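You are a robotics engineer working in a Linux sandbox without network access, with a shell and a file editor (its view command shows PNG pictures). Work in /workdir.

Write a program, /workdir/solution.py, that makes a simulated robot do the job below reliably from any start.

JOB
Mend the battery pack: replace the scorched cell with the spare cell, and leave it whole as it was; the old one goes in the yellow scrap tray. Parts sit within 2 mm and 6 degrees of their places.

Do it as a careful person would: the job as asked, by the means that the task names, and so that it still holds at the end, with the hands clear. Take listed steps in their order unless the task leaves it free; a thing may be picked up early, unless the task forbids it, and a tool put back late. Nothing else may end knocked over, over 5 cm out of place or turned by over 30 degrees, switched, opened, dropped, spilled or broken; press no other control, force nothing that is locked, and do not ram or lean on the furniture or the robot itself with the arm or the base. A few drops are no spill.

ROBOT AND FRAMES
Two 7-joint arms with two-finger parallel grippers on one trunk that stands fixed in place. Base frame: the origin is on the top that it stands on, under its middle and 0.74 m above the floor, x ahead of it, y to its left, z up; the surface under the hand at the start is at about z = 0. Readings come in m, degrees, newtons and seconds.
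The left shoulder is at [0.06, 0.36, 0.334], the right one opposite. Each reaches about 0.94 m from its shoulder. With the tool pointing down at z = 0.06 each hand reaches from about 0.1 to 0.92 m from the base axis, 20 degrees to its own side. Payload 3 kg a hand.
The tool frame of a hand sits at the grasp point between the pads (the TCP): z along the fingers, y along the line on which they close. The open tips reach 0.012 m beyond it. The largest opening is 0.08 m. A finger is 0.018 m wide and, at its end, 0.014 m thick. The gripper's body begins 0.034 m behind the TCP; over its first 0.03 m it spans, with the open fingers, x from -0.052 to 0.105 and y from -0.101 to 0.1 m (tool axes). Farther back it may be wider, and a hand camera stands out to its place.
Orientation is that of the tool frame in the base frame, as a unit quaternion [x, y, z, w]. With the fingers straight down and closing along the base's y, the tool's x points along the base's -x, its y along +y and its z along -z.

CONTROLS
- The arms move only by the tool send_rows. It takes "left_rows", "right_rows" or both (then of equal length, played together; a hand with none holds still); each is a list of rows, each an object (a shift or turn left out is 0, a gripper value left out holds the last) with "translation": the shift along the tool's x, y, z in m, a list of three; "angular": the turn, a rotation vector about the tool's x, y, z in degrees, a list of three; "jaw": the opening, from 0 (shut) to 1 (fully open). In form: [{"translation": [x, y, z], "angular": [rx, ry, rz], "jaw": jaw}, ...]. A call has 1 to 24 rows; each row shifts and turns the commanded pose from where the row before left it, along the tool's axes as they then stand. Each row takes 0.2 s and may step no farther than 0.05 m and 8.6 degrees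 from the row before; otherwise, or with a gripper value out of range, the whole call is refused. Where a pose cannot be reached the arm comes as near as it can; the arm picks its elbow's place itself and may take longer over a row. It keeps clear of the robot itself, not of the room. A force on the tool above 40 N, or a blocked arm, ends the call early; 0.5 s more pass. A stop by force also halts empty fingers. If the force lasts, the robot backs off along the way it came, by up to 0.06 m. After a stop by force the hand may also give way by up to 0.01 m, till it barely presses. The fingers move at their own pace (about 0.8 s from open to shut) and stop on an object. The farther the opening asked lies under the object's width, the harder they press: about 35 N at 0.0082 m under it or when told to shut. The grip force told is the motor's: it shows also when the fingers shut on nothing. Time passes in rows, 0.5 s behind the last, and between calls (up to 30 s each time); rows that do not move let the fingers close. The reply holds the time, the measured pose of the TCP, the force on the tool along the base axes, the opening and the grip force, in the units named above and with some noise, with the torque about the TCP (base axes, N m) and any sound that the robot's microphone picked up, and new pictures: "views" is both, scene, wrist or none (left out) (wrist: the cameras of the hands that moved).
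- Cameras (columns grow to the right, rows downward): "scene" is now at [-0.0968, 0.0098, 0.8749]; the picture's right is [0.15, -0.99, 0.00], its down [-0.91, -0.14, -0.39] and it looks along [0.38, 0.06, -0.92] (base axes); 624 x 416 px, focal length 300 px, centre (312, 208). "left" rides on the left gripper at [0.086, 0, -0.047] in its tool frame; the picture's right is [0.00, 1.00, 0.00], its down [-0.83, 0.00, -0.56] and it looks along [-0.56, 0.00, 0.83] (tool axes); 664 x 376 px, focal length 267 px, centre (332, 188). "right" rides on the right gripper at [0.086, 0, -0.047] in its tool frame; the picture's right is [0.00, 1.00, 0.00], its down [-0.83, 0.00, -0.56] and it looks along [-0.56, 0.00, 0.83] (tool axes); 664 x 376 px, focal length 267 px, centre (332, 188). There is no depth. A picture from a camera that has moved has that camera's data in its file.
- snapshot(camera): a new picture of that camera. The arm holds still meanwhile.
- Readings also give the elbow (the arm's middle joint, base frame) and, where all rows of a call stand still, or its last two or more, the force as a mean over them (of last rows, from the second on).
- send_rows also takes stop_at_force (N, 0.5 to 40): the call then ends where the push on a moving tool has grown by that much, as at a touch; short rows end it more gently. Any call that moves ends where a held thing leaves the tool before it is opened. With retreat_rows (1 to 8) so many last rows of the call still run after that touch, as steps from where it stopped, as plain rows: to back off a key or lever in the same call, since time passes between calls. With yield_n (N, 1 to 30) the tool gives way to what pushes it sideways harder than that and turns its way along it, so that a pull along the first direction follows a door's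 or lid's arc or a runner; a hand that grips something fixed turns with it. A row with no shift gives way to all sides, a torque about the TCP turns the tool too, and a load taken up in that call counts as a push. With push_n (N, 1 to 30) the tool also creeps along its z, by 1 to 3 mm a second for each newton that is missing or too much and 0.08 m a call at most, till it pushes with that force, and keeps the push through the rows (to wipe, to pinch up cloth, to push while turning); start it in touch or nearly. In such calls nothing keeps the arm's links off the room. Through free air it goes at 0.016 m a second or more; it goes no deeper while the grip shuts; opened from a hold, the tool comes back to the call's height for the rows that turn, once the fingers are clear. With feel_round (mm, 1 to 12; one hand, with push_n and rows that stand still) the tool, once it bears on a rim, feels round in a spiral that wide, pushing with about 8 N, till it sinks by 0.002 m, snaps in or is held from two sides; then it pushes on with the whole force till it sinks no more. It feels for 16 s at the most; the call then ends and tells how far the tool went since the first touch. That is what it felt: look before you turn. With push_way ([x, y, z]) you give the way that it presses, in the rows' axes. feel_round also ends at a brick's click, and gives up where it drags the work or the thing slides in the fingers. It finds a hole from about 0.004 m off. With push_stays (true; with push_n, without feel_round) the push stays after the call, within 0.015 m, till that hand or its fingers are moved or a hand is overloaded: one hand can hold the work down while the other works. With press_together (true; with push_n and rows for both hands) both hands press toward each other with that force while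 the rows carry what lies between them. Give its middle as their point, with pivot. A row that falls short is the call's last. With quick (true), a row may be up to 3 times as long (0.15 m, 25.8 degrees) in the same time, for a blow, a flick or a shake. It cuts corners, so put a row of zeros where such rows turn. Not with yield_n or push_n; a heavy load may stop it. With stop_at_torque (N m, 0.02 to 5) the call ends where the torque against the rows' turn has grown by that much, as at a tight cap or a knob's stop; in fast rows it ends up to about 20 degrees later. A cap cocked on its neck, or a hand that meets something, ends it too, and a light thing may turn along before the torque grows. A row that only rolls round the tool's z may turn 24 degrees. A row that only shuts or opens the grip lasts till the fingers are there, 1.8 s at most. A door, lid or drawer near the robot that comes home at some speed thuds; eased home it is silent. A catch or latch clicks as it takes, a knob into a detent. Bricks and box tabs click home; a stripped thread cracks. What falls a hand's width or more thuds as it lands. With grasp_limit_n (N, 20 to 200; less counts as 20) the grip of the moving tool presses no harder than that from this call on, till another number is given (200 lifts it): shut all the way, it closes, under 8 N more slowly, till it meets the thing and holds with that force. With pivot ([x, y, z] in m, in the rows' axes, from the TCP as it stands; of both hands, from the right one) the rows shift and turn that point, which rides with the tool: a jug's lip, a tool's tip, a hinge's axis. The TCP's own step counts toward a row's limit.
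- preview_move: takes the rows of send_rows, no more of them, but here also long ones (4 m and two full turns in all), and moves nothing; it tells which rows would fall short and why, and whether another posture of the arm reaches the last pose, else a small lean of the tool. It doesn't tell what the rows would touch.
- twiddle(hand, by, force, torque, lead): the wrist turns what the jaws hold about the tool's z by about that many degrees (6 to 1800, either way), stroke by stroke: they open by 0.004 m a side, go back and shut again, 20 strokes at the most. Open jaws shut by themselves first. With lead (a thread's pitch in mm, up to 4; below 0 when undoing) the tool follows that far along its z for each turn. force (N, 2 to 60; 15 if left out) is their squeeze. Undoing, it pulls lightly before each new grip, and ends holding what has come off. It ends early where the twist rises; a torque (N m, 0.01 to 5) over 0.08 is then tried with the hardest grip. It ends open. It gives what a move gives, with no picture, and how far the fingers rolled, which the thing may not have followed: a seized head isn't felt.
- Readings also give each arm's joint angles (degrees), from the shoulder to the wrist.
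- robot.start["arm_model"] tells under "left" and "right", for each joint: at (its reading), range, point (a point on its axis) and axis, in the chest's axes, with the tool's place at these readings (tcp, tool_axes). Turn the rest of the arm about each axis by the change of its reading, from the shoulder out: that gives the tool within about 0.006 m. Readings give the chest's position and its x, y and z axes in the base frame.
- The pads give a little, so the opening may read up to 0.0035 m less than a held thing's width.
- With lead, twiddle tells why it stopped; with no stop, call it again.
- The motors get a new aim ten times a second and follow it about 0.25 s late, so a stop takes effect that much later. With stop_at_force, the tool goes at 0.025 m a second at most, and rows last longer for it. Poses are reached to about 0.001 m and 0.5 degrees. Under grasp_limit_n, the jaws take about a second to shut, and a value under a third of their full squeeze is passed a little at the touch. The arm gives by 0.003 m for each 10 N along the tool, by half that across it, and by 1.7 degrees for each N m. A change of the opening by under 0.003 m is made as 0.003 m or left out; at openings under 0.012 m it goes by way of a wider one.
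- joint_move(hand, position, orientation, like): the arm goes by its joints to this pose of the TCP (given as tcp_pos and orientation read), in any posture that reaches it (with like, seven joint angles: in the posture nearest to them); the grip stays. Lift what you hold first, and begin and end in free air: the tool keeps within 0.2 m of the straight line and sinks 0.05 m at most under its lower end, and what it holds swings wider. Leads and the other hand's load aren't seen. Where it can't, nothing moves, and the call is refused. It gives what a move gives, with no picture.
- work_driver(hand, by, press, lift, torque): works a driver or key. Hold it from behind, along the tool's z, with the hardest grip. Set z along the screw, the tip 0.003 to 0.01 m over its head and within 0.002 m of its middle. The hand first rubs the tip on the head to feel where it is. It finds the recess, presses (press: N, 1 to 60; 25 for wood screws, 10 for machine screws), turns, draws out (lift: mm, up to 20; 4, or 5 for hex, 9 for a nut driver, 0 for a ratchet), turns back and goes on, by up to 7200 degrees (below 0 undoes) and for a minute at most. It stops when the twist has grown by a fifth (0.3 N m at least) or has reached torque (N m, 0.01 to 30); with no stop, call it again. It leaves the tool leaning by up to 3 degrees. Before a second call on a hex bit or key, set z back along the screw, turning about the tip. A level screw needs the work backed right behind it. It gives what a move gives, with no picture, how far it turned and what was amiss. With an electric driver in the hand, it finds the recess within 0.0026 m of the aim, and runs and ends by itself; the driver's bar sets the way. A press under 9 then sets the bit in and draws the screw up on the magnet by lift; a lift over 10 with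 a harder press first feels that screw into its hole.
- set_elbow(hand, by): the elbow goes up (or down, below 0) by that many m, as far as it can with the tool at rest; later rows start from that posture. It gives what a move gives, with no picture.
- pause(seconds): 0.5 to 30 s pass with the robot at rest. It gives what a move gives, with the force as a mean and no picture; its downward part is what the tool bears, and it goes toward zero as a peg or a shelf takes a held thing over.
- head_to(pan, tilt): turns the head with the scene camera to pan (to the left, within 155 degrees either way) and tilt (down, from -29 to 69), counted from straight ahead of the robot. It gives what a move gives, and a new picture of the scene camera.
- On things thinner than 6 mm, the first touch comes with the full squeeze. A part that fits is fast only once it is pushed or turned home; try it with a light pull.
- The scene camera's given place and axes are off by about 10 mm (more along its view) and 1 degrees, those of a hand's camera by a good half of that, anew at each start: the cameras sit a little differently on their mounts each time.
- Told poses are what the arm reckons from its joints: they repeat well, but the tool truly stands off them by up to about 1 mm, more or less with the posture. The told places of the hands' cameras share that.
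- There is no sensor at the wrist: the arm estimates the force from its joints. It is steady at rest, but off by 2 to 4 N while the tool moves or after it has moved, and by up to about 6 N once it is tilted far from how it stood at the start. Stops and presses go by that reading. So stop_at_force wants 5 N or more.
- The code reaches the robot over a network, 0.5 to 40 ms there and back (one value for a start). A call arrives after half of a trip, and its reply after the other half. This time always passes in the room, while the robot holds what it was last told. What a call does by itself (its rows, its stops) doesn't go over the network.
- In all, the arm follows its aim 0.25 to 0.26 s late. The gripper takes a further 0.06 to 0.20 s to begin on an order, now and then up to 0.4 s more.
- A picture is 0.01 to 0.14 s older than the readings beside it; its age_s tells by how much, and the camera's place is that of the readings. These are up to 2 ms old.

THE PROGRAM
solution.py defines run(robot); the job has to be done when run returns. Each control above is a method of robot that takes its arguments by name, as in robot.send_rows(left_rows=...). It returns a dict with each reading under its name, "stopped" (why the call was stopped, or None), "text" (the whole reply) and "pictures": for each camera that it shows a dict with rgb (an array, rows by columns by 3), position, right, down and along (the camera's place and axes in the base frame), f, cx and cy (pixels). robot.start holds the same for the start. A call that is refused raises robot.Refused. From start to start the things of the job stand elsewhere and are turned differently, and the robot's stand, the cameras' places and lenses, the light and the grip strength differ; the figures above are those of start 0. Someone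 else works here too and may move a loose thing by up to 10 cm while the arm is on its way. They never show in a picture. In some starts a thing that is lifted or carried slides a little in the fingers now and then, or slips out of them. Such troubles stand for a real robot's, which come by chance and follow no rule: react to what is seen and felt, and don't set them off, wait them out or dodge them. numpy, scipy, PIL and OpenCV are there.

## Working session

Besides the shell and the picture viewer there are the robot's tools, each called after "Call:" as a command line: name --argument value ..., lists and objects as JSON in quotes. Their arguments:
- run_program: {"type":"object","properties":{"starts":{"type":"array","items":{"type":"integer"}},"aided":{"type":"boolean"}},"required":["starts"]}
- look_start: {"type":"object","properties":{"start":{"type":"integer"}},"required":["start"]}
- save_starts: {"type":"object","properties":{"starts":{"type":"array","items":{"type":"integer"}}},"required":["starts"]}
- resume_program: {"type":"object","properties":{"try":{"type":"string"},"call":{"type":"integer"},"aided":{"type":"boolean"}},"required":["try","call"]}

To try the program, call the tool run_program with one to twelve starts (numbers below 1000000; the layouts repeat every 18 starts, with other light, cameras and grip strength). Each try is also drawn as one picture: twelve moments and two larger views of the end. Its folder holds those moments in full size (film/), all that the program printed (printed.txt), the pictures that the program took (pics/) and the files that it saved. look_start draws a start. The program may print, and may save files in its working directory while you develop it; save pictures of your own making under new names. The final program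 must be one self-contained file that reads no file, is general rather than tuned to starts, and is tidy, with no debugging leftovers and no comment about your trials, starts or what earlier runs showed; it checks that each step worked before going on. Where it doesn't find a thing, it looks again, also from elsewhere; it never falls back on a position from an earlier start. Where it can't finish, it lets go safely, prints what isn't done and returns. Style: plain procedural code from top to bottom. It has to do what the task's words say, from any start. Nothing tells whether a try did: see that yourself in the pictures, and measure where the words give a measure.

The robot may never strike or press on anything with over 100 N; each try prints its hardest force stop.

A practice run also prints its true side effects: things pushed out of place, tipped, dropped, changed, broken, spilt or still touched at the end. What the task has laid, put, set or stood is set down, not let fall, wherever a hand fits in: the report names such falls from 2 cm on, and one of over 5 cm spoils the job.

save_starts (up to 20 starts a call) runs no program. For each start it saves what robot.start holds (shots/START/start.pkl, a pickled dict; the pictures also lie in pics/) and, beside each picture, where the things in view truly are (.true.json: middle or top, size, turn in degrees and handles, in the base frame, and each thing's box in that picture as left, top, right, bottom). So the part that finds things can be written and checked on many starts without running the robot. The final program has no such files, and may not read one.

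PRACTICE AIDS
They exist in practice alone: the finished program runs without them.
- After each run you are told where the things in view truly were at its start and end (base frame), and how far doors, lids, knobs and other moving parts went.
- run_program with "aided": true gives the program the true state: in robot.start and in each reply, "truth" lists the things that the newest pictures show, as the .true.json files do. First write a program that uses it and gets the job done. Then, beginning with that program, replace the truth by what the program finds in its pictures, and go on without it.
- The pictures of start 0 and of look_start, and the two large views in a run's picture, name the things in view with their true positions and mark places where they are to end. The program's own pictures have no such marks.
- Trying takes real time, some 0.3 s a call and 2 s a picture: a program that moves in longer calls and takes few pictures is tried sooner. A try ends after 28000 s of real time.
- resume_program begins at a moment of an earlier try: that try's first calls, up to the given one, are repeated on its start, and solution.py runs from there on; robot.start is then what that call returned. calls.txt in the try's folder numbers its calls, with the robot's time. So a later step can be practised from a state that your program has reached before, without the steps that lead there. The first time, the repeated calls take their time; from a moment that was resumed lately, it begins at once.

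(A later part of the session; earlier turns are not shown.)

View /workdir/runs/046_start1017/film.png

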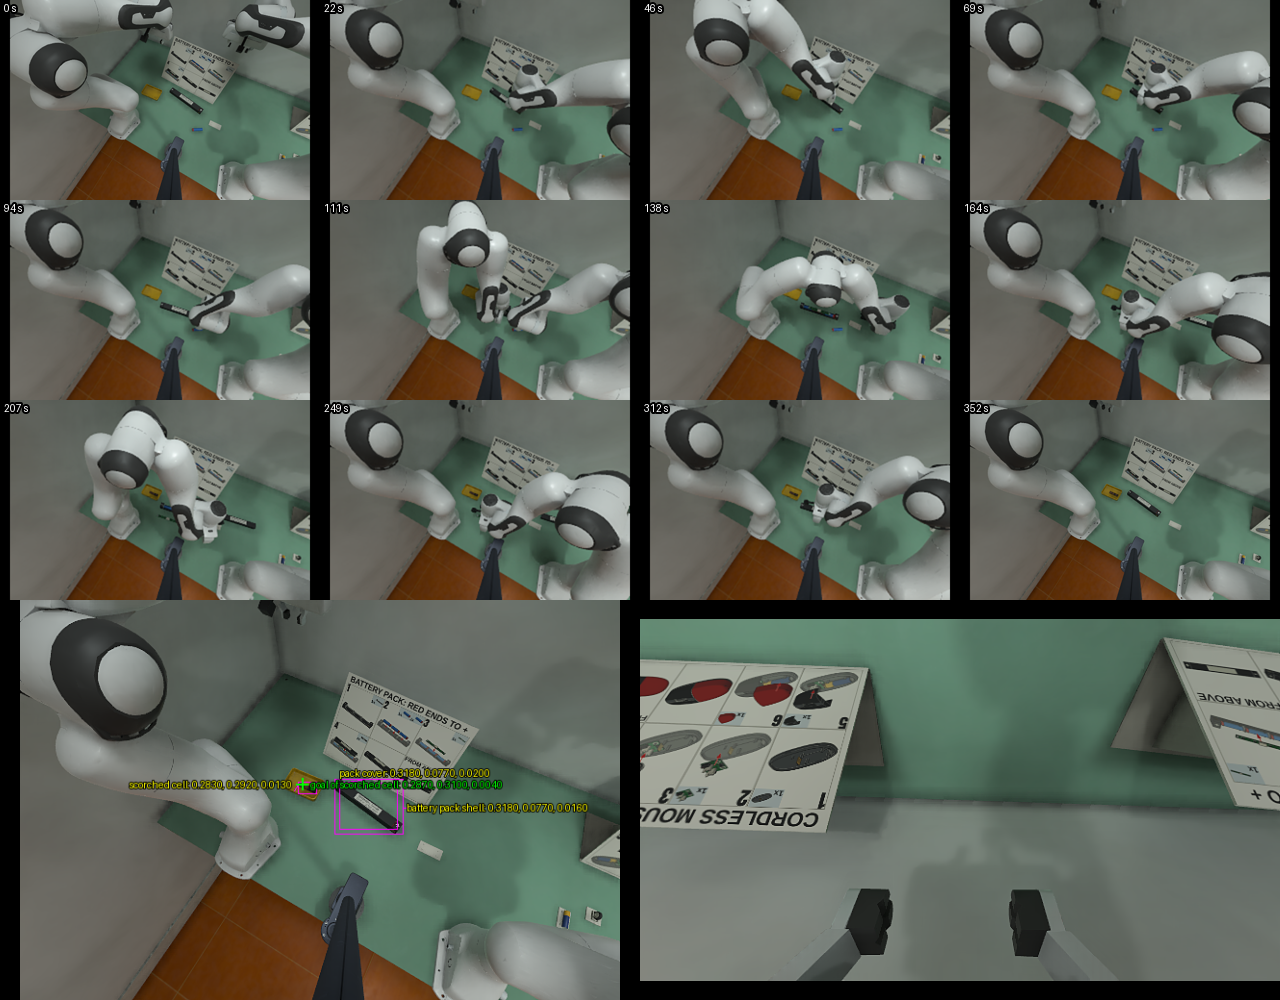

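View /workdir/runs/046_start1023/film.png

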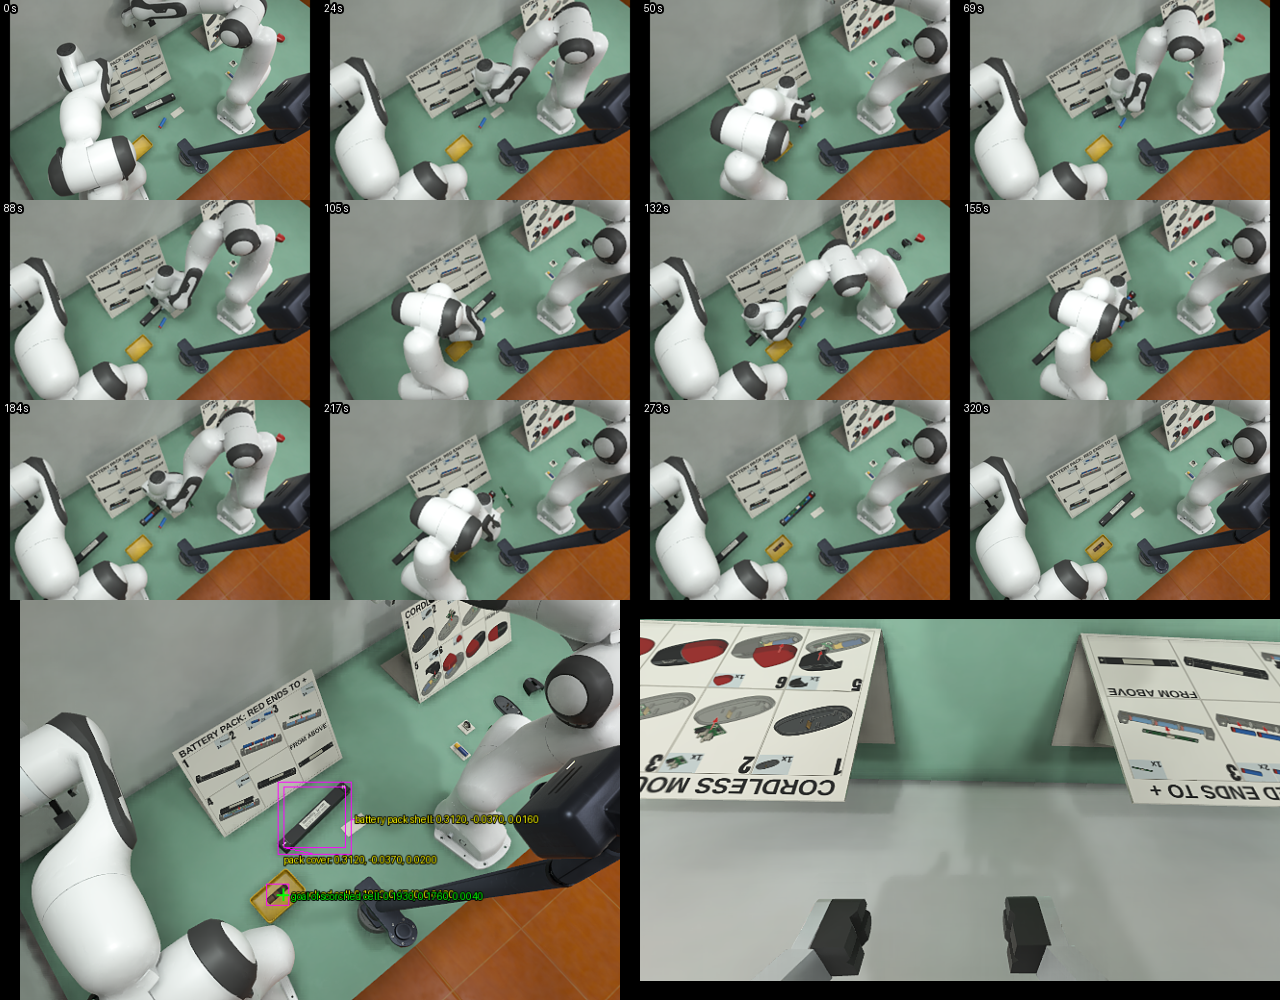

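```bash
cd /workdir; sed -n 1,620p solution.py
```

```text
"""Mend the battery pack: cover off, board off, swap the scorched cell, board and cover back on."""
import contextlib
import functools
import re

import cv2
import numpy as np
from scipy import ndimage
from scipy.sparse.csgraph import dijkstra
from scipy.spatial import ConvexHull, cKDTree
from scipy.spatial.transform import Rotation

HANDS = ("left", "right")
OTHER = {"left": "right", "right": "left"}
UP = np.array([0.0, 0.0, 1.0])
state = {}  # what is known of the robot and the things; run() fills it


class Trouble(Exception):
    """A step that did not work."""


# ---------------------------------------------------------------- geometry

def rot_z(degrees):
    c, s = np.cos(np.radians(degrees)), np.sin(np.radians(degrees))
    o = np.zeros_like(c)
    return np.stack([c, -s, o, s, c, o, o, o, o + 1], -1).reshape(np.shape(c) + (3, 3))


def rot_y(degrees):
    c, s = np.cos(np.radians(degrees)), np.sin(np.radians(degrees))
    o = np.zeros_like(c)
    return np.stack([c, o, s, o, o + 1, o, -s, o, c], -1).reshape(np.shape(c) + (3, 3))


def frame(position, axes):
    T = np.eye(4)
    T[:3, :3], T[:3, 3] = axes, position
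    return T


def flat(x, y, z, yaw):
    """The frame of a thing that lies level."""
    return frame([x, y, z], rot_z(yaw))


def shift(x=0.0, y=0.0, z=0.0):
    return frame([x, y, z], np.eye(3))


def twist(vector):
    """A frame from a shift and a rotation vector."""
    return frame(vector[:3], Rotation.from_rotvec(vector[3:6]).as_matrix())


def inverse(T):
    return frame(-T[:3, :3].T @ T[:3, 3], T[:3, :3].T)


def apply(T, points):
    return np.asarray(points) @ T[:3, :3].T + T[:3, 3]


def yaw_of(T):
    return np.degrees(np.arctan2(T[1, 1], T[0, 1])) - 90.0


def wrap(degrees):
    return (degrees + 180.0) % 360.0 - 180.0


def difference(A, B):
    """Distance (m) and angle (degrees) between two frames."""
    turn = Rotation.from_matrix(A[:3, :3].T @ B[:3, :3]).magnitude()
    return np.linalg.norm(A[:3, 3] - B[:3, 3]), np.degrees(turn)


def downward(x, y, z, heading, lean=0.0):
    """A tool frame with the fingers down; the hand camera looks towards heading."""
    return frame([x, y, z], rot_z(heading) @ rot_y(180.0 - lean))


def at_height(T, z):
    return shift(z=z - T[2, 3]) @ T


# ---------------------------------------------------------------- the arms' shape and reach
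# The right arm is modelled; the left one is its mirror image.

MIRROR = {"right": np.array([1.0, 1.0, 1.0]), "left": np.array([1.0, -1.0, 1.0])}
SHOULDER = np.array([0.06, -0.36, 0.334])
UPPER_ARM = np.array([0.0825, 0.0, 0.316])
FOREARM = np.array([-0.0825, 0.0, 0.384])
WRIST = np.array([-0.088, 0.0, 0.207])
LIMITS = np.array([[-164, 164], [-99, 99], [-164, 164], [6, 174], [-164, 164], [-33, 179], [-203, 113]])
SWIVELS = np.concatenate([np.arange(-4, 4.1, 0.5), np.arange(6, 51, 2.0), -np.arange(6, 51, 2.0)])
LINK_BALLS = [np.array(balls) for balls in (
    [(0, -0.065, 0, 0.062), (0, 0.065, 0, 0.062), (0, 0.03, -0.08, 0.065), (0, -0.03, -0.08, 0.06)],
    [(0, 0, 0.08, 0.07), (0, 0, 0.15, 0.062), (0.015, 0, 0.22, 0.066)],
    [(0, 0.055, 0, 0.06), (0, -0.055, 0, 0.06), (-0.05, 0, 0.06, 0.066), (-0.0825, 0, 0.13, 0.06),
     (-0.0825, 0, 0.19, 0.06)],
    [(0, 0.05, -0.15, 0.05), (0, 0.085, -0.1, 0.04), (0, 0.088, -0.05, 0.042), (0, 0.08, 0, 0.05)],
    [(0, 0.005, 0, 0.056), (-0.045, 0, 0, 0.056), (-0.088, 0, -0.04, 0.047), (-0.088, 0, 0.01, 0.049),
     (-0.088, 0, 0.06, 0.049)],
    [(0, -0.075, -0.066, 0.035), (0, -0.04, -0.066, 0.035), (0, 0.04, -0.066, 0.035), (0, 0.075, -0.066, 0.035),
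     (0, 0, -0.115, 0.049), (-0.022, 0, -0.062, 0.033), (0.045, 0, -0.075, 0.02), (0.09, 0, -0.056, 0.022),
     (0, -0.035, -0.01, 0.022), (0, 0.035, -0.01, 0.022)])]
RADII = np.concatenate([balls[:, 3] for balls in LINK_BALLS])
LINK = np.concatenate([[i] * len(balls) for i, balls in enumerate(LINK_BALLS)])
FIXED_BALLS = np.array(
    [(0.06, side * 0.36, z, r) for side in (1, -1) for z, r in ((0.03, 0.08), (0.1, 0.074), (0.18, 0.07))]
    + [(-0.02, side * y, 0.04, 0.075) for side in (1, -1) for y in (0.33, 0.39)]
    + [(0, 0, 0.02, 0.056), (0, 0, 0.07, 0.04), (0.05, 0.012, 0.098, 0.024), (0.05, -0.012, 0.098, 0.024),
       (0.015, 0, 0.1, 0.034)]
    + [(-0.18 * (z - 0.11), 0, z, 0.024) for z in np.arange(0.14, 0.85, 0.035)])
KEEP_OFF = np.where(FIXED_BALLS[:, 0] == SHOULDER[0], 0.03, 0.0)  # the robot holds its arms this far off their bases
WALLS = np.array([0.72, 0.61])
NEIGHBOUR = np.array([0.4, -0.47, 0.28])
LEAFLET_HALF_WIDTH, LEAFLET_HEIGHT, LEAFLET_SLOPE = 0.21, 0.265, np.radians(62.0)
PARKED = np.array([20.0, -25.0, -24.0, 124.0, -10.0, 79.0, -2.0])


def link_frames(q):
    q = np.asarray(q, float)
    r1 = rot_z(q[..., 0])
    r3 = r1 @ rot_y(q[..., 1]) @ rot_z(q[..., 2])
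    r4 = r3 @ rot_y(q[..., 3])
    r5 = r4 @ rot_z(q[..., 4])
    r6 = r5 @ rot_y(q[..., 5])
    elbow = SHOULDER + r3 @ UPPER_ARM
    wrist = elbow + r4 @ FOREARM
    shoulder = np.broadcast_to(SHOULDER, elbow.shape)
    return [(shoulder, r1), (shoulder, r3), (elbow, r4), (wrist, r5), (wrist, r6),
            (wrist + r6 @ WRIST, r6 @ rot_z(q[..., 6]))]


def tool_at(hand, q):
    position, axes = link_frames(q)[-1]
    m = MIRROR[hand]
    return frame(position * m, axes * m * m[:, None])


def arm_balls(hand, q):
    balls = [p[..., None, :] + b[:, :3] @ np.swapaxes(axes, -1, -2) for (p, axes), b in zip(link_frames(q), LINK_BALLS)]
    return np.concatenate(balls, -2) * MIRROR[hand]


def postures(hand, T, rises=(0.0,)):
    """Sets of joint angles, the most natural first, that reach the tool frame raised by each of the rises."""
    m = MIRROR[hand]
    position, axes = T[:3, 3] * m, T[:3, :3] * m * m[:, None]
    out = position - WRIST[2] * axes[:, 2] - SHOULDER
    middle = wrap(np.degrees(np.arctan2(out[1], out[0])) - yaw_of(axes) + 45.0) - 45.0
    q7 = middle + SWIVELS[:, None] + np.zeros(len(rises))
    r6 = axes @ rot_z(-q7)
    reach = position + np.outer(rises, UP) - r6 @ WRIST - SHOULDER
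    a, b = np.linalg.norm(UPPER_ARM), np.linalg.norm(FOREARM)
    bend = ((reach ** 2).sum(-1) - a * a - b * b) / (2 * a * b)
    q4 = np.degrees(np.arccos(np.clip(bend, -1, 1)) + np.arctan2(UPPER_ARM[0], UPPER_ARM[2])
                    - np.arctan2(FOREARM[0], FOREARM[2]))
    x4, _, z4 = np.moveaxis(rot_y(-q4) @ UPPER_ARM + FOREARM, -1, 0)
    x6, y6, z6 = np.einsum("nkji,nkj->ink", r6, reach)
    q5 = np.degrees(np.arcsin(np.clip(-y6 / x4, -1, 1)))
    q6 = wrap(np.degrees(np.arctan2(x4 * np.cos(np.radians(q5)), z4) - np.arctan2(x6, z6)))
    r3 = r6 @ rot_y(-q6) @ rot_z(-q5) @ rot_y(-q4)
    sign = np.where(r3[..., 2, 0] <= 0, 1.0, -1.0)
    q2 = sign * np.degrees(np.arccos(np.clip(r3[..., 2, 2], -1, 1)))
    q1 = np.degrees(np.arctan2(sign * r3[..., 1, 2], sign * r3[..., 0, 2]))
    q3 = np.degrees(np.arctan2(sign * r3[..., 2, 1], -sign * r3[..., 2, 0]))
    q = np.stack([q1, q2, q3, q4, q5, q6, q7], -1)
    spare = np.minimum(q - LIMITS[:, 0], LIMITS[:, 1] - q)
    good = ((abs(bend) < 0.97) & (abs(q5) < 45) & (abs(q3) < np.maximum(45, 70 - 2 * abs(q2)))
            & (spare.min(-1) > 4) & (q4 + 0.15 * abs(q5) < 170)).all(-1)
    awkward = ((q3 / 30) ** 2 + (q5 / 30) ** 2 + (np.clip(7 - spare, 0, None) ** 2).sum(-1) / 4).sum(-1)
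    return q[good][np.argsort(awkward[good])]


def ball_gap(A, a_radii, B, b_radii):
    distance = np.linalg.norm(A[..., :, None, :] - B[..., None, :, :], axis=-1)
    return (distance - a_radii[:, None] - b_radii).min((-1, -2))


def room_gap(balls, radii, keep_off=KEEP_OFF):
    """Gap to the leaflet's stand, the walls and the robot's fixed parts."""
    beside = np.linalg.norm(np.clip((balls - NEIGHBOUR) * [-1, 1, 1], 0, None), axis=-1)
    gap = np.minimum((WALLS - balls[..., :2]).min(-1), beside)
    if state.get("leaflet") is not None:
        x, y, z = np.moveaxis(apply(inverse(state["leaflet"]), balls), -1, 0)
        face = z * np.cos(LEAFLET_SLOPE) - y * np.sin(LEAFLET_SLOPE)
        outside = np.maximum(face, np.maximum(abs(x) - LEAFLET_HALF_WIDTH, z - LEAFLET_HEIGHT))
        gap = np.minimum(gap, outside - (0.003 if len(state["calibrated"]) == 2 else 0.018))
    return np.minimum((gap - radii).min(-1), ball_gap(balls, radii, FIXED_BALLS[:, :3], FIXED_BALLS[:, 3] + keep_off))


def clearance(hand, q, other_q=PARKED, load=()):
    """The least gap round the arm at these joint angles; load is from where to where along x a held thing reaches."""
    balls, other = arm_balls(hand, q), arm_balls(OTHER[hand], other_q)
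    outer, radii = balls[..., LINK >= 2, :], RADII[LINK >= 2]
    gaps = [room_gap(outer, radii), ball_gap(outer, radii, other, RADII),
            ball_gap(balls[..., LINK >= 4, :], RADII[LINK >= 4], balls[..., LINK <= 1, :], RADII[LINK <= 1]) + 0.01]
    if load:
        position, axes = link_frames(q)[-1]
        line = np.outer(np.linspace(load[0] + 0.012, load[1] - 0.012, 7), [1, 0, 0]) + [0, 0, 0.008]
        held, radii = (position[..., None, :] + line @ np.swapaxes(axes, -1, -2)) * MIRROR[hand], np.full(7, 0.022)
        gaps += [room_gap(held, radii, 0.0), ball_gap(held, radii, other, RADII)]
    return np.min(gaps, axis=0)


def posture(hand, T, rises=(0.0,), other_q=PARKED, load=(), margin=None):
    """The most natural of the postures that keep clear of everything, or None."""
    q = postures(hand, T, rises)
    for some in (q[:1], q[1:]):
        if len(some):
            clear = clearance(hand, some, other_q, load).min(-1) > (margin or state["margin"])
            if clear.any():
                return some[clear][0]
    return None


# ---------------------------------------------------------------- moving

def call(name, **arguments):
    reply = getattr(state["robot"], name)(**arguments)
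    if "left_tcp_pos" in reply:
        state["reply"] = reply
    for sound in re.findall("pop|snap", " ".join(re.findall("heard.*", reply["text"]))):
        state["latched"] = sound == "snap"
    return reply


def reading(hand, name):
    return np.array(state["reply"][hand + "_" + name], float)


def tool(hand):
    return frame(reading(hand, "tcp_pos"), Rotation.from_quat(reading(hand, "orientation")).as_matrix())


def joints(hand):
    return reading(hand, "joint angles")


def follow(hand, goal, shares, opening=None, **options):
    """Moves the tool along a line in rows of these shares. Tells whether it ran through without a stop."""
    start = state["aim"][hand]
    way = goal[:3, 3] - start[:3, 3]
    turn = Rotation.from_matrix(start[:3, :3].T @ goal[:3, :3]).as_rotvec()
    rows, done = [], 0.0
    for share in np.array(shares) / np.sum(shares):
        axes = start[:3, :3] @ Rotation.from_rotvec(turn * done).as_matrix()
        rows.append({"translation": (axes.T @ way * share).tolist(), "angular": np.degrees(turn * share).tolist()})
        if opening is not None:
            rows[-1]["jaw"] = opening / 0.08
        done += share
    reply = call("send_rows", **{hand + "_rows": rows}, **options)
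    short = bool(reply["stopped"]) or "out of reach" in reply["text"]
    state["aim"][hand] = tool(hand) if short else goal
    return not short


def straight(hand, goal, step=0.015, opening=None, **options):
    distance, angle = difference(state["aim"][hand], goal)
    return follow(hand, goal, [1] * int(np.clip(np.ceil(max(distance / step, angle / 4)), 1, 24)), opening, **options)


def settle(hand, goal):
    """Moves the tool along a line, and makes sure that it is there."""
    straight(hand, goal, 0.01)
    distance, angle = difference(tool(hand), goal)
    if state["reply"]["stopped"] or distance > 0.003 or angle > 2:
        raise Trouble("the %s hand does not reach its place" % hand)


def feel(hand, goal, force=7.0, step=0.002):
    """Moves the tool, ever more slowly, till it is at the goal or touches. Returns how far from the goal it is then.

    The force reading is unsteady in motion, so an early stop counts as a touch only when it comes again."""
    for _ in range(2):
        way = max(difference(state["aim"][hand], goal)[0] - 0.002, 0.0005)
        count = min(int(np.ceil(way / step)), 21)
        if follow(hand, goal, [way / count] * count + [0.001, 0.0005, 0.0005], stop_at_force=force):
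            return 0.0
        if difference(tool(hand), goal)[0] < 0.002:
            break
    return difference(tool(hand), goal)[0]


def rise(hand, z, step=0.01):
    height = z - tool(hand)[2, 3]
    return height < 0.002 or straight(hand, shift(z=height) @ state["aim"][hand], step)


def set_opening(hand, opening, **options):
    call("send_rows", **{hand + "_rows": [{"jaw": min(opening / 0.08, 1.0)}]}, **options)
    return float(reading(hand, "width"))


def legs(hand, start, end, load, depth=0):
    """Splits a move by the joints until the tool keeps its height on each leg."""
    A, B, M = tool_at(hand, start), tool_at(hand, end), tool_at(hand, (start + end) / 2)
    low, high = sorted((A[2, 3], B[2, 3]))
    if depth > 2 or (M[2, 3] > min(low, 0.1) - 0.004 and (not load or M[2, 3] < high + 0.008)):
        return [end]
    middle = postures(hand, at_height(M, (low + high) / 2))[:, 0]
    if not len(middle):
        return [end]
    middle = middle[np.argmin(np.linalg.norm(middle - (start + end) / 2, axis=1))]
    return legs(hand, start, middle, load, depth + 1) + legs(hand, middle, end, load, depth + 1)


def load_gaps(hand, q, load, points):
    """For each point on the table, how near the held thing comes to it at these joint angles, seen from above."""
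    position, axes = link_frames(q)[-1]
    line = (position[:, None] + np.linspace(*load, 9)[:, None] * axes[:, None, :, 0]) * MIRROR[hand]
    return cKDTree(line[..., :2].reshape(-1, 2)).query(points[:, :2])[0]


def clear_legs(hand, start, end, other_q, load, wish, shunned):
    """The legs of a direct move, or None where it comes too near something, sags or passes over shunned points."""
    path = [start] + legs(hand, start, end, load)
    fine = np.vstack([np.linspace(p, q, 4 + int(abs(q - p).max() / 3)) for p, q in zip(path, path[1:])])
    if len(shunned) and load_gaps(hand, fine, load, shunned).min() < 0.025:
        return None
    z = link_frames(fine)[-1][0][:, 2]
    gap = clearance(hand, fine, other_q, load)
    gone = np.cumsum(np.append(0, abs(np.diff(fine, axis=0)).max(1)))
    need = np.minimum(wish, np.minimum(gap[0] + wish * gone / 60, gap[-1] + wish * (gone[-1] - gone) / 60) - 0.003)
    return path[1:] if z.min() > min(z[0], z[-1], 0.1) - 0.007 and (gap > need).all() else None


def waypoints(hand, start, end, other_q, load):
    """Postures in open space round the way from start to end."""
    chance, found = state["chance"], []
    A, B = tool_at(hand, start), tool_at(hand, end)
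    for _ in range(300):
        place, turn = np.clip(chance.uniform(-0.5, 1.5, 2), 0, 1)
        x, y = A[:2, 3] + place * (B[:2, 3] - A[:2, 3]) + chance.normal(0, 0.08, 2)
        low = max(min(A[2, 3], B[2, 3]), 0.055)
        z = max(low, chance.choice([low, low, low, 0.15, 0.25, 0.36]))
        heading = yaw_of(tool_at(hand, start + turn * (end - start)))
        q = posture(hand, downward(x, y, z, heading), other_q=other_q, load=load, margin=0.03)
        if q is not None:
            found.append(q[0])
    return found


def route(hand, start, end, other_q, load):
    """Joint angles to pass through on a clear way from start to end, or None. A load goes round things where it can."""
    things = ()
    if load:
        things = obstacles(state["held"][hand])
        things = things[load_gaps(hand, np.array([start, end]), load, things) > 0.04]
    path = clear_legs(hand, start, end, other_q, load, 0.02, things)
    if path is not None:
        return path
    nodes = np.array([start, end] + waypoints(hand, start, end, other_q, load))
    places = link_frames(nodes)[-1][0]
    for wish, shunned in ((0.02, things), (0.02, ()), (0.006, ()))[not load:]:
        cost = 0.1 + np.linalg.norm(places[:, None] - places, axis=-1) + abs(nodes[:, None] - nodes).max(-1) / 400
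        cost += 5 * bool(load) * (places[:, 2] - places[:, 2].min())
        checked = {}
        while len(checked) < 400:
            length, before = dijkstra(cost, indices=0, return_predecessors=True)
            if np.isinf(length[1]):
                break
            chain = [1]
            while chain[0]:
                chain.insert(0, before[chain[0]])
            for edge in zip(chain, chain[1:]):
                if edge not in checked:
                    checked[edge] = clear_legs(hand, nodes[edge[0]], nodes[edge[1]], other_q, load, wish, shunned)
                if checked[edge] is None:
                    cost[edge] = np.inf
                    break
            else:
                return [q for edge in zip(chain, chain[1:]) for q in checked[edge]]
    return None


def swing(hand, q, goal):
    """One leg of a move by the joints. Where that is refused, the tool goes by rows."""
    try:
        call("joint_move", hand=hand, position=goal[:3, 3].tolist(),
             orientation=Rotation.from_matrix(goal[:3, :3]).as_quat().tolist(), like=q.tolist())
        state["aim"][hand] = tool(hand) if state["reply"]["stopped"] else goal
    except state["robot"].Refused:
        for between in np.linspace(joints(hand), q, 2 + int(abs(q - joints(hand)).max() / 25))[1:-1]:
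            if not straight(hand, tool_at(hand, between)):
                break
        else:
            straight(hand, goal)
    if state["reply"]["stopped"] or difference(tool(hand), goal)[0] > 0.01:
        raise Trouble("the %s arm did not get through (%s)" % (hand, state["reply"]["stopped"]))


def go_to_joints(hand, end, goal, load=()):
    for _ in range(3):
        path = route(hand, joints(hand), end, joints(OTHER[hand]), load)
        if path is not None:
            for q in path[:-1]:
                swing(hand, q, tool_at(hand, q))
            return swing(hand, end, goal)
    raise Trouble("there is no clear way for the %s hand" % hand)


def park(hand):
    if abs(joints(hand) - PARKED).max() > 15:
        rise(hand, 0.07)
        go_to_joints(hand, PARKED, tool_at(hand, PARKED))


def travel(hand, goal, drop=0.0, load=(), alone=True):
    """Takes the tool through free air to the goal, in a posture that can then go down by drop."""
    if alone:
        park(OTHER[hand])
    for margin in MARGINS + (0.001,):
        end = posture(hand, goal, (0.0, -drop), joints(OTHER[hand]), load, margin)
        if end is not None:
            break
    else:
        raise Trouble("the %s hand cannot reach its next place" % hand)
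    distance, angle = difference(tool(hand), goal)
    if distance > 0.1 or angle > 5 or abs(joints(hand) - end[0]).max() > 25:
        go_to_joints(hand, end[0], goal, load)
    elif not straight(hand, goal):
        if state["reply"]["stopped"]:
            raise Trouble("the %s arm did not get through (%s)" % (hand, state["reply"]["stopped"]))
        go_to_joints(hand, end[0], goal, load)


# ---------------------------------------------------------------- planning
# A thing's frame lies under its middle, with x along it (towards + or the red end) and z up.
# state["at"] holds the frames of loose things, state["inside"] the places of parts in the pack's frame.

HALF = {"pack": (0.13, 0.017), "cover": (0.1075, 0.017), "board": (0.075, 0.008), "spare": (0.032, 0.009),
        "scorched": (0.032, 0.009), "tray": (0.065, 0.0425)}
HEIGHT = {"pack": 0.031, "cover": 0.023, "board": 0.007, "spare": 0.018, "scorched": 0.018, "tray": 0.025}
GRIP_HEIGHT = {"pack": 0.015, "cover": 0.017, "board": 0.0132, "spare": 0.0155, "scorched": 0.0178}
OFF_MIDDLE = {"cover": (0.02, 0.05, 0.09), "board": (0.012,), "spare": (0.012, 0.024), "scorched": (0.012, 0.024)}
CELLS, LONG = ("spare", "scorched"), ("pack", "cover")
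BAYS = (-0.072, 0.0, 0.072)
CELL_SEAT, BOARD_SEAT, COVER_SEAT, TRAY_FLOOR = 0.003, 0.021, 0.008, 0.004
CAMERA = (0.086, 0.0, -0.047)
CARRY = 0.04
HOVER = 0.085
FINGER_ROOM = 0.0185
WORK_WIDTH = 0.2
MARGINS = (0.028, 0.014, 0.008, 0.003)
STANDARDS = ((0.028, False), (0.014, False), (0.008, False), (0.014, True), (0.003, True))
PULLS = ((0.022, 14, 10), (0.012, 14, 0), (0.012, 8, 8), (0.0, 8, 0), (0.0, 0, 8), (0.0, 0, 0))


def where(name):
    if name in state["inside"]:
        return state["at"]["pack"] @ state["inside"][name]
    return state["at"][name]


def corners(name, margin=0.0):
    a, b = np.add(HALF[name], margin)
    return [(x, y, z) for x in (-a, a) for y in (-b, b) for z in (-margin, HEIGHT[name] + margin)]


def spread(T, half, gap=0.006):
    """Points all over a thing's outline on the table."""
    x, y = (np.linspace(-h, h, int(2 * h / gap) + 2) for h in half)
    return apply(T, [(a, b, 0) for a in x for b in y])


def obstacles(*but):
    things = [spread(T, HALF[name]) for name, T in state["at"].items() if name not in but]
    return np.vstack(things + [state["clutter"]])


def room(T, half, points):
    """The distance from an outline to the nearest of the points."""
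    outside = np.clip(abs(apply(inverse(T), points)[:, :2]) - half, 0, None)
    return np.hypot(*outside.T).min(initial=1.0)


def grips(name, exact):
    """Tool frames, in the thing's frame, in which to hold it; exact ones suit its place in the pack.

    The closed pack is held by its cover alone: fingers that pinch cover and shell together can spring the latch."""
    height = COVER_SEAT + 0.0145 if name == "pack" and "cover" in state["inside"] else GRIP_HEIGHT[name]
    if exact or name == "pack":
        alongs, leans = ((0, 0.02, -0.02), (0, 10, -15)) if name in LONG else ((0,), (0,))
    else:
        alongs, leans = (0,) + tuple(side * way for way in OFF_MIDDLE[name] for side in (1, -1)), (0, 10, -15, -25, 20)
    if not state["any grip"]:
        alongs, leans = alongs[:1], leans[:4]
    ways = [(along, lean, heading) for along in alongs for lean in leans for heading in (0, 180)]
    if name in CELLS and not exact:
        ways += [(0, lean, heading) for lean in leans for heading in (90, -90)]
    return [downward(along, 0, height + 0.0001 * abs(lean), heading, lean) for along, lean, heading in ways]


def skew_grips(name, T, exact):
    """Grips that stand at an angle to a thing on the table. The closing fingers turn it into line."""
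    if not state["any grip"] or T[2, 3] > 0.002:
        return []
    points = obstacles(name)
    skews = [skew for skew in (20, -20, 40, -40)
             if all(room(T @ flat(0, 0, 0, skew * share), HALF[name], points) > 0.003 for share in (0.5, 1))]
    return [flat(0, 0, 0, skew) @ grip for skew in skews for grip in grips(name, exact) if grip[0, 3] == 0]


def skew_of(grip):
    return (yaw_of(grip) + 45) % 90 - 45


def in_line(grip):
    return flat(0, 0, 0, -skew_of(grip)) @ grip


def width_of(name, grip):
    return 2 * HALF[name][int(abs(grip[1, 1]) > 0.7)]


def span_of(name, grip):
    """The least opening at which the fingers pass down on both sides of a thing."""
    skew = np.radians(abs(skew_of(grip)))
    return width_of(name, grip) / np.cos(skew) + 0.018 * np.tan(skew)


def load_of(name, grip):
    reach = apply(inverse(in_line(grip)), corners(name))[:, 0]
    return reach.min(), reach.max()


def lifted(grasp, grip):
    return at_height(grasp, CARRY + grip[2, 3])


def can_handle(hand, name, T, grip):
    """Whether a hand can come down on a thing at T in this grip, and lift it."""
    z, camera = (T @ grip)[2, 3], apply(T @ grip, CAMERA)
    if camera[2] < 0.04 and room(shift(*camera), (0, 0), obstacles(name)) < 0.04:
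        return False
    return posture(hand, T @ grip, (0.0, CARRY - T[2, 3], HOVER - z), load=load_of(name, grip)) is not None


def finger_room(name, T, grip):
    """How much room there is for the fingers on the narrower side of a thing."""
    points, grasp = obstacles(name, "pack" if T[2, 3] > 0.002 else name), T @ grip
    x, y, _ = abs(apply(inverse(flat(*grasp[:3, 3], yaw_of(grasp))), points)).T
    return y[x < 0.012].min(initial=1.0) - span_of(name, grip) / 2


def side_view(hand, name, pack, grip, first=1):
    """A pose from which a hand that holds a part sees the pack beside it, or None."""
    over = apply(grip, CAMERA)[2]
    hidden = (HALF[name][1] + 0.003) * (CARRY + over) / (over - HEIGHT[name] - 0.003)
    aside = max(0.065, hidden + HALF["pack"][1])
    for along, out in ((0.05, 0.0), (0.0, 0.0), (0.05, -0.008), (0.0, -0.008), (-0.06, 0.0)):
        for side in (first, -first):
            view = lifted(pack @ shift(np.sign(grip[0, 0]) * along, side * (aside + out)) @ grip, grip)
            if posture(hand, view, load=load_of(name, grip)) is not None:
                return view
    return None


def table_spots(name, near, gap=0.04):
    """Free places on the table for a thing; near ones and those in the open come first."""
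    points = obstacles(name)
    places = np.array([(x, y, 0.06) for x in np.arange(0.13, 0.6, 0.02) for y in np.arange(-0.42, 0.5, 0.02)])
    hemmed_in = np.clip(0.18 - room_gap(places[:, None], np.zeros(1)), 0, None)
    costs = np.hypot(*(places - near[:3, 3])[:, :2].T) + 5 * hemmed_in
    spots = [(cost + 0.001 * abs(turn), x, y, turn) for cost, (x, y, _) in zip(costs, places)
             for turn in (0, 20, -20, 45, -45, 70, -70)]
    for _, x, y, turn in sorted(spots):
        T = flat(x, y, 0, yaw_of(near) + turn)
        if room(T, HALF[name], points) > gap:
            yield T


def outer_spots(name, near):
    return (T for T in table_spots(name, near) if abs(T[1, 3]) > WORK_WIDTH + 0.03)


def tray_spots():
    places = [(along, turn) for turn in (0, 90, 30, -30, 60, -60) for along in (0, 0.018, -0.018)]
    return [state["at"]["tray"] @ flat(along, 0, TRAY_FLOOR, turn + end) for along, turn in places for end in (0, 180)]


def holds_for(name, start, exact):
    """The hands and grips that can take a thing; those that have failed before come last."""
    hands = sorted(HANDS, key=lambda hand: np.linalg.norm(tool(hand)[:3, 3] - start[:3, 3]))
    options = [(hand, grip) for grip in grips(name, exact) + skew_grips(name, start, exact) for hand in hands
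               if span_of(name, grip) < 0.074 and can_handle(hand, name, start, grip)]
    rooms = [min(finger_room(name, start, grip), 0.023) for _, grip in options]
    options = [option for option, free in zip(options, rooms) if free > max(rooms) - 0.002]
    return sorted(options, key=lambda option: state["failed"].count(kind_of(name, *option)))[:12]


def kind_of(name, hand, grip):
    return name, hand, round(yaw_of(grip) / 90) % 4


def can_bring(hand, name, goal, grip, into_pack):
    return (can_handle(hand, name, goal, grip)
            and (not into_pack or side_view(hand, name, state["at"]["pack"], grip) is not None))


def plan_move(name, goals, into_pack=False):
    """Finds a hand, a grip and the first of the goals to which that hand can take a thing, or None."""
    start = where(name)
    options = holds_for(name, start, into_pack or start[2, 3] > 0.002)
    for goal in goals if options else ():
        for hand, grip in options:
            if can_bring(hand, name, goal, in_line(grip), into_pack):
                return hand, grip, goal
    return None


def relay_spots(name, near, goals, into_pack):
    """Free places on the table from which some hand can take a thing on to one of the goals."""
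    options = [(hand, grip) for hand in HANDS for grip in grips(name, into_pack)
               if any(can_bring(hand, name, goal, grip, into_pack) for goal in goals)]
```

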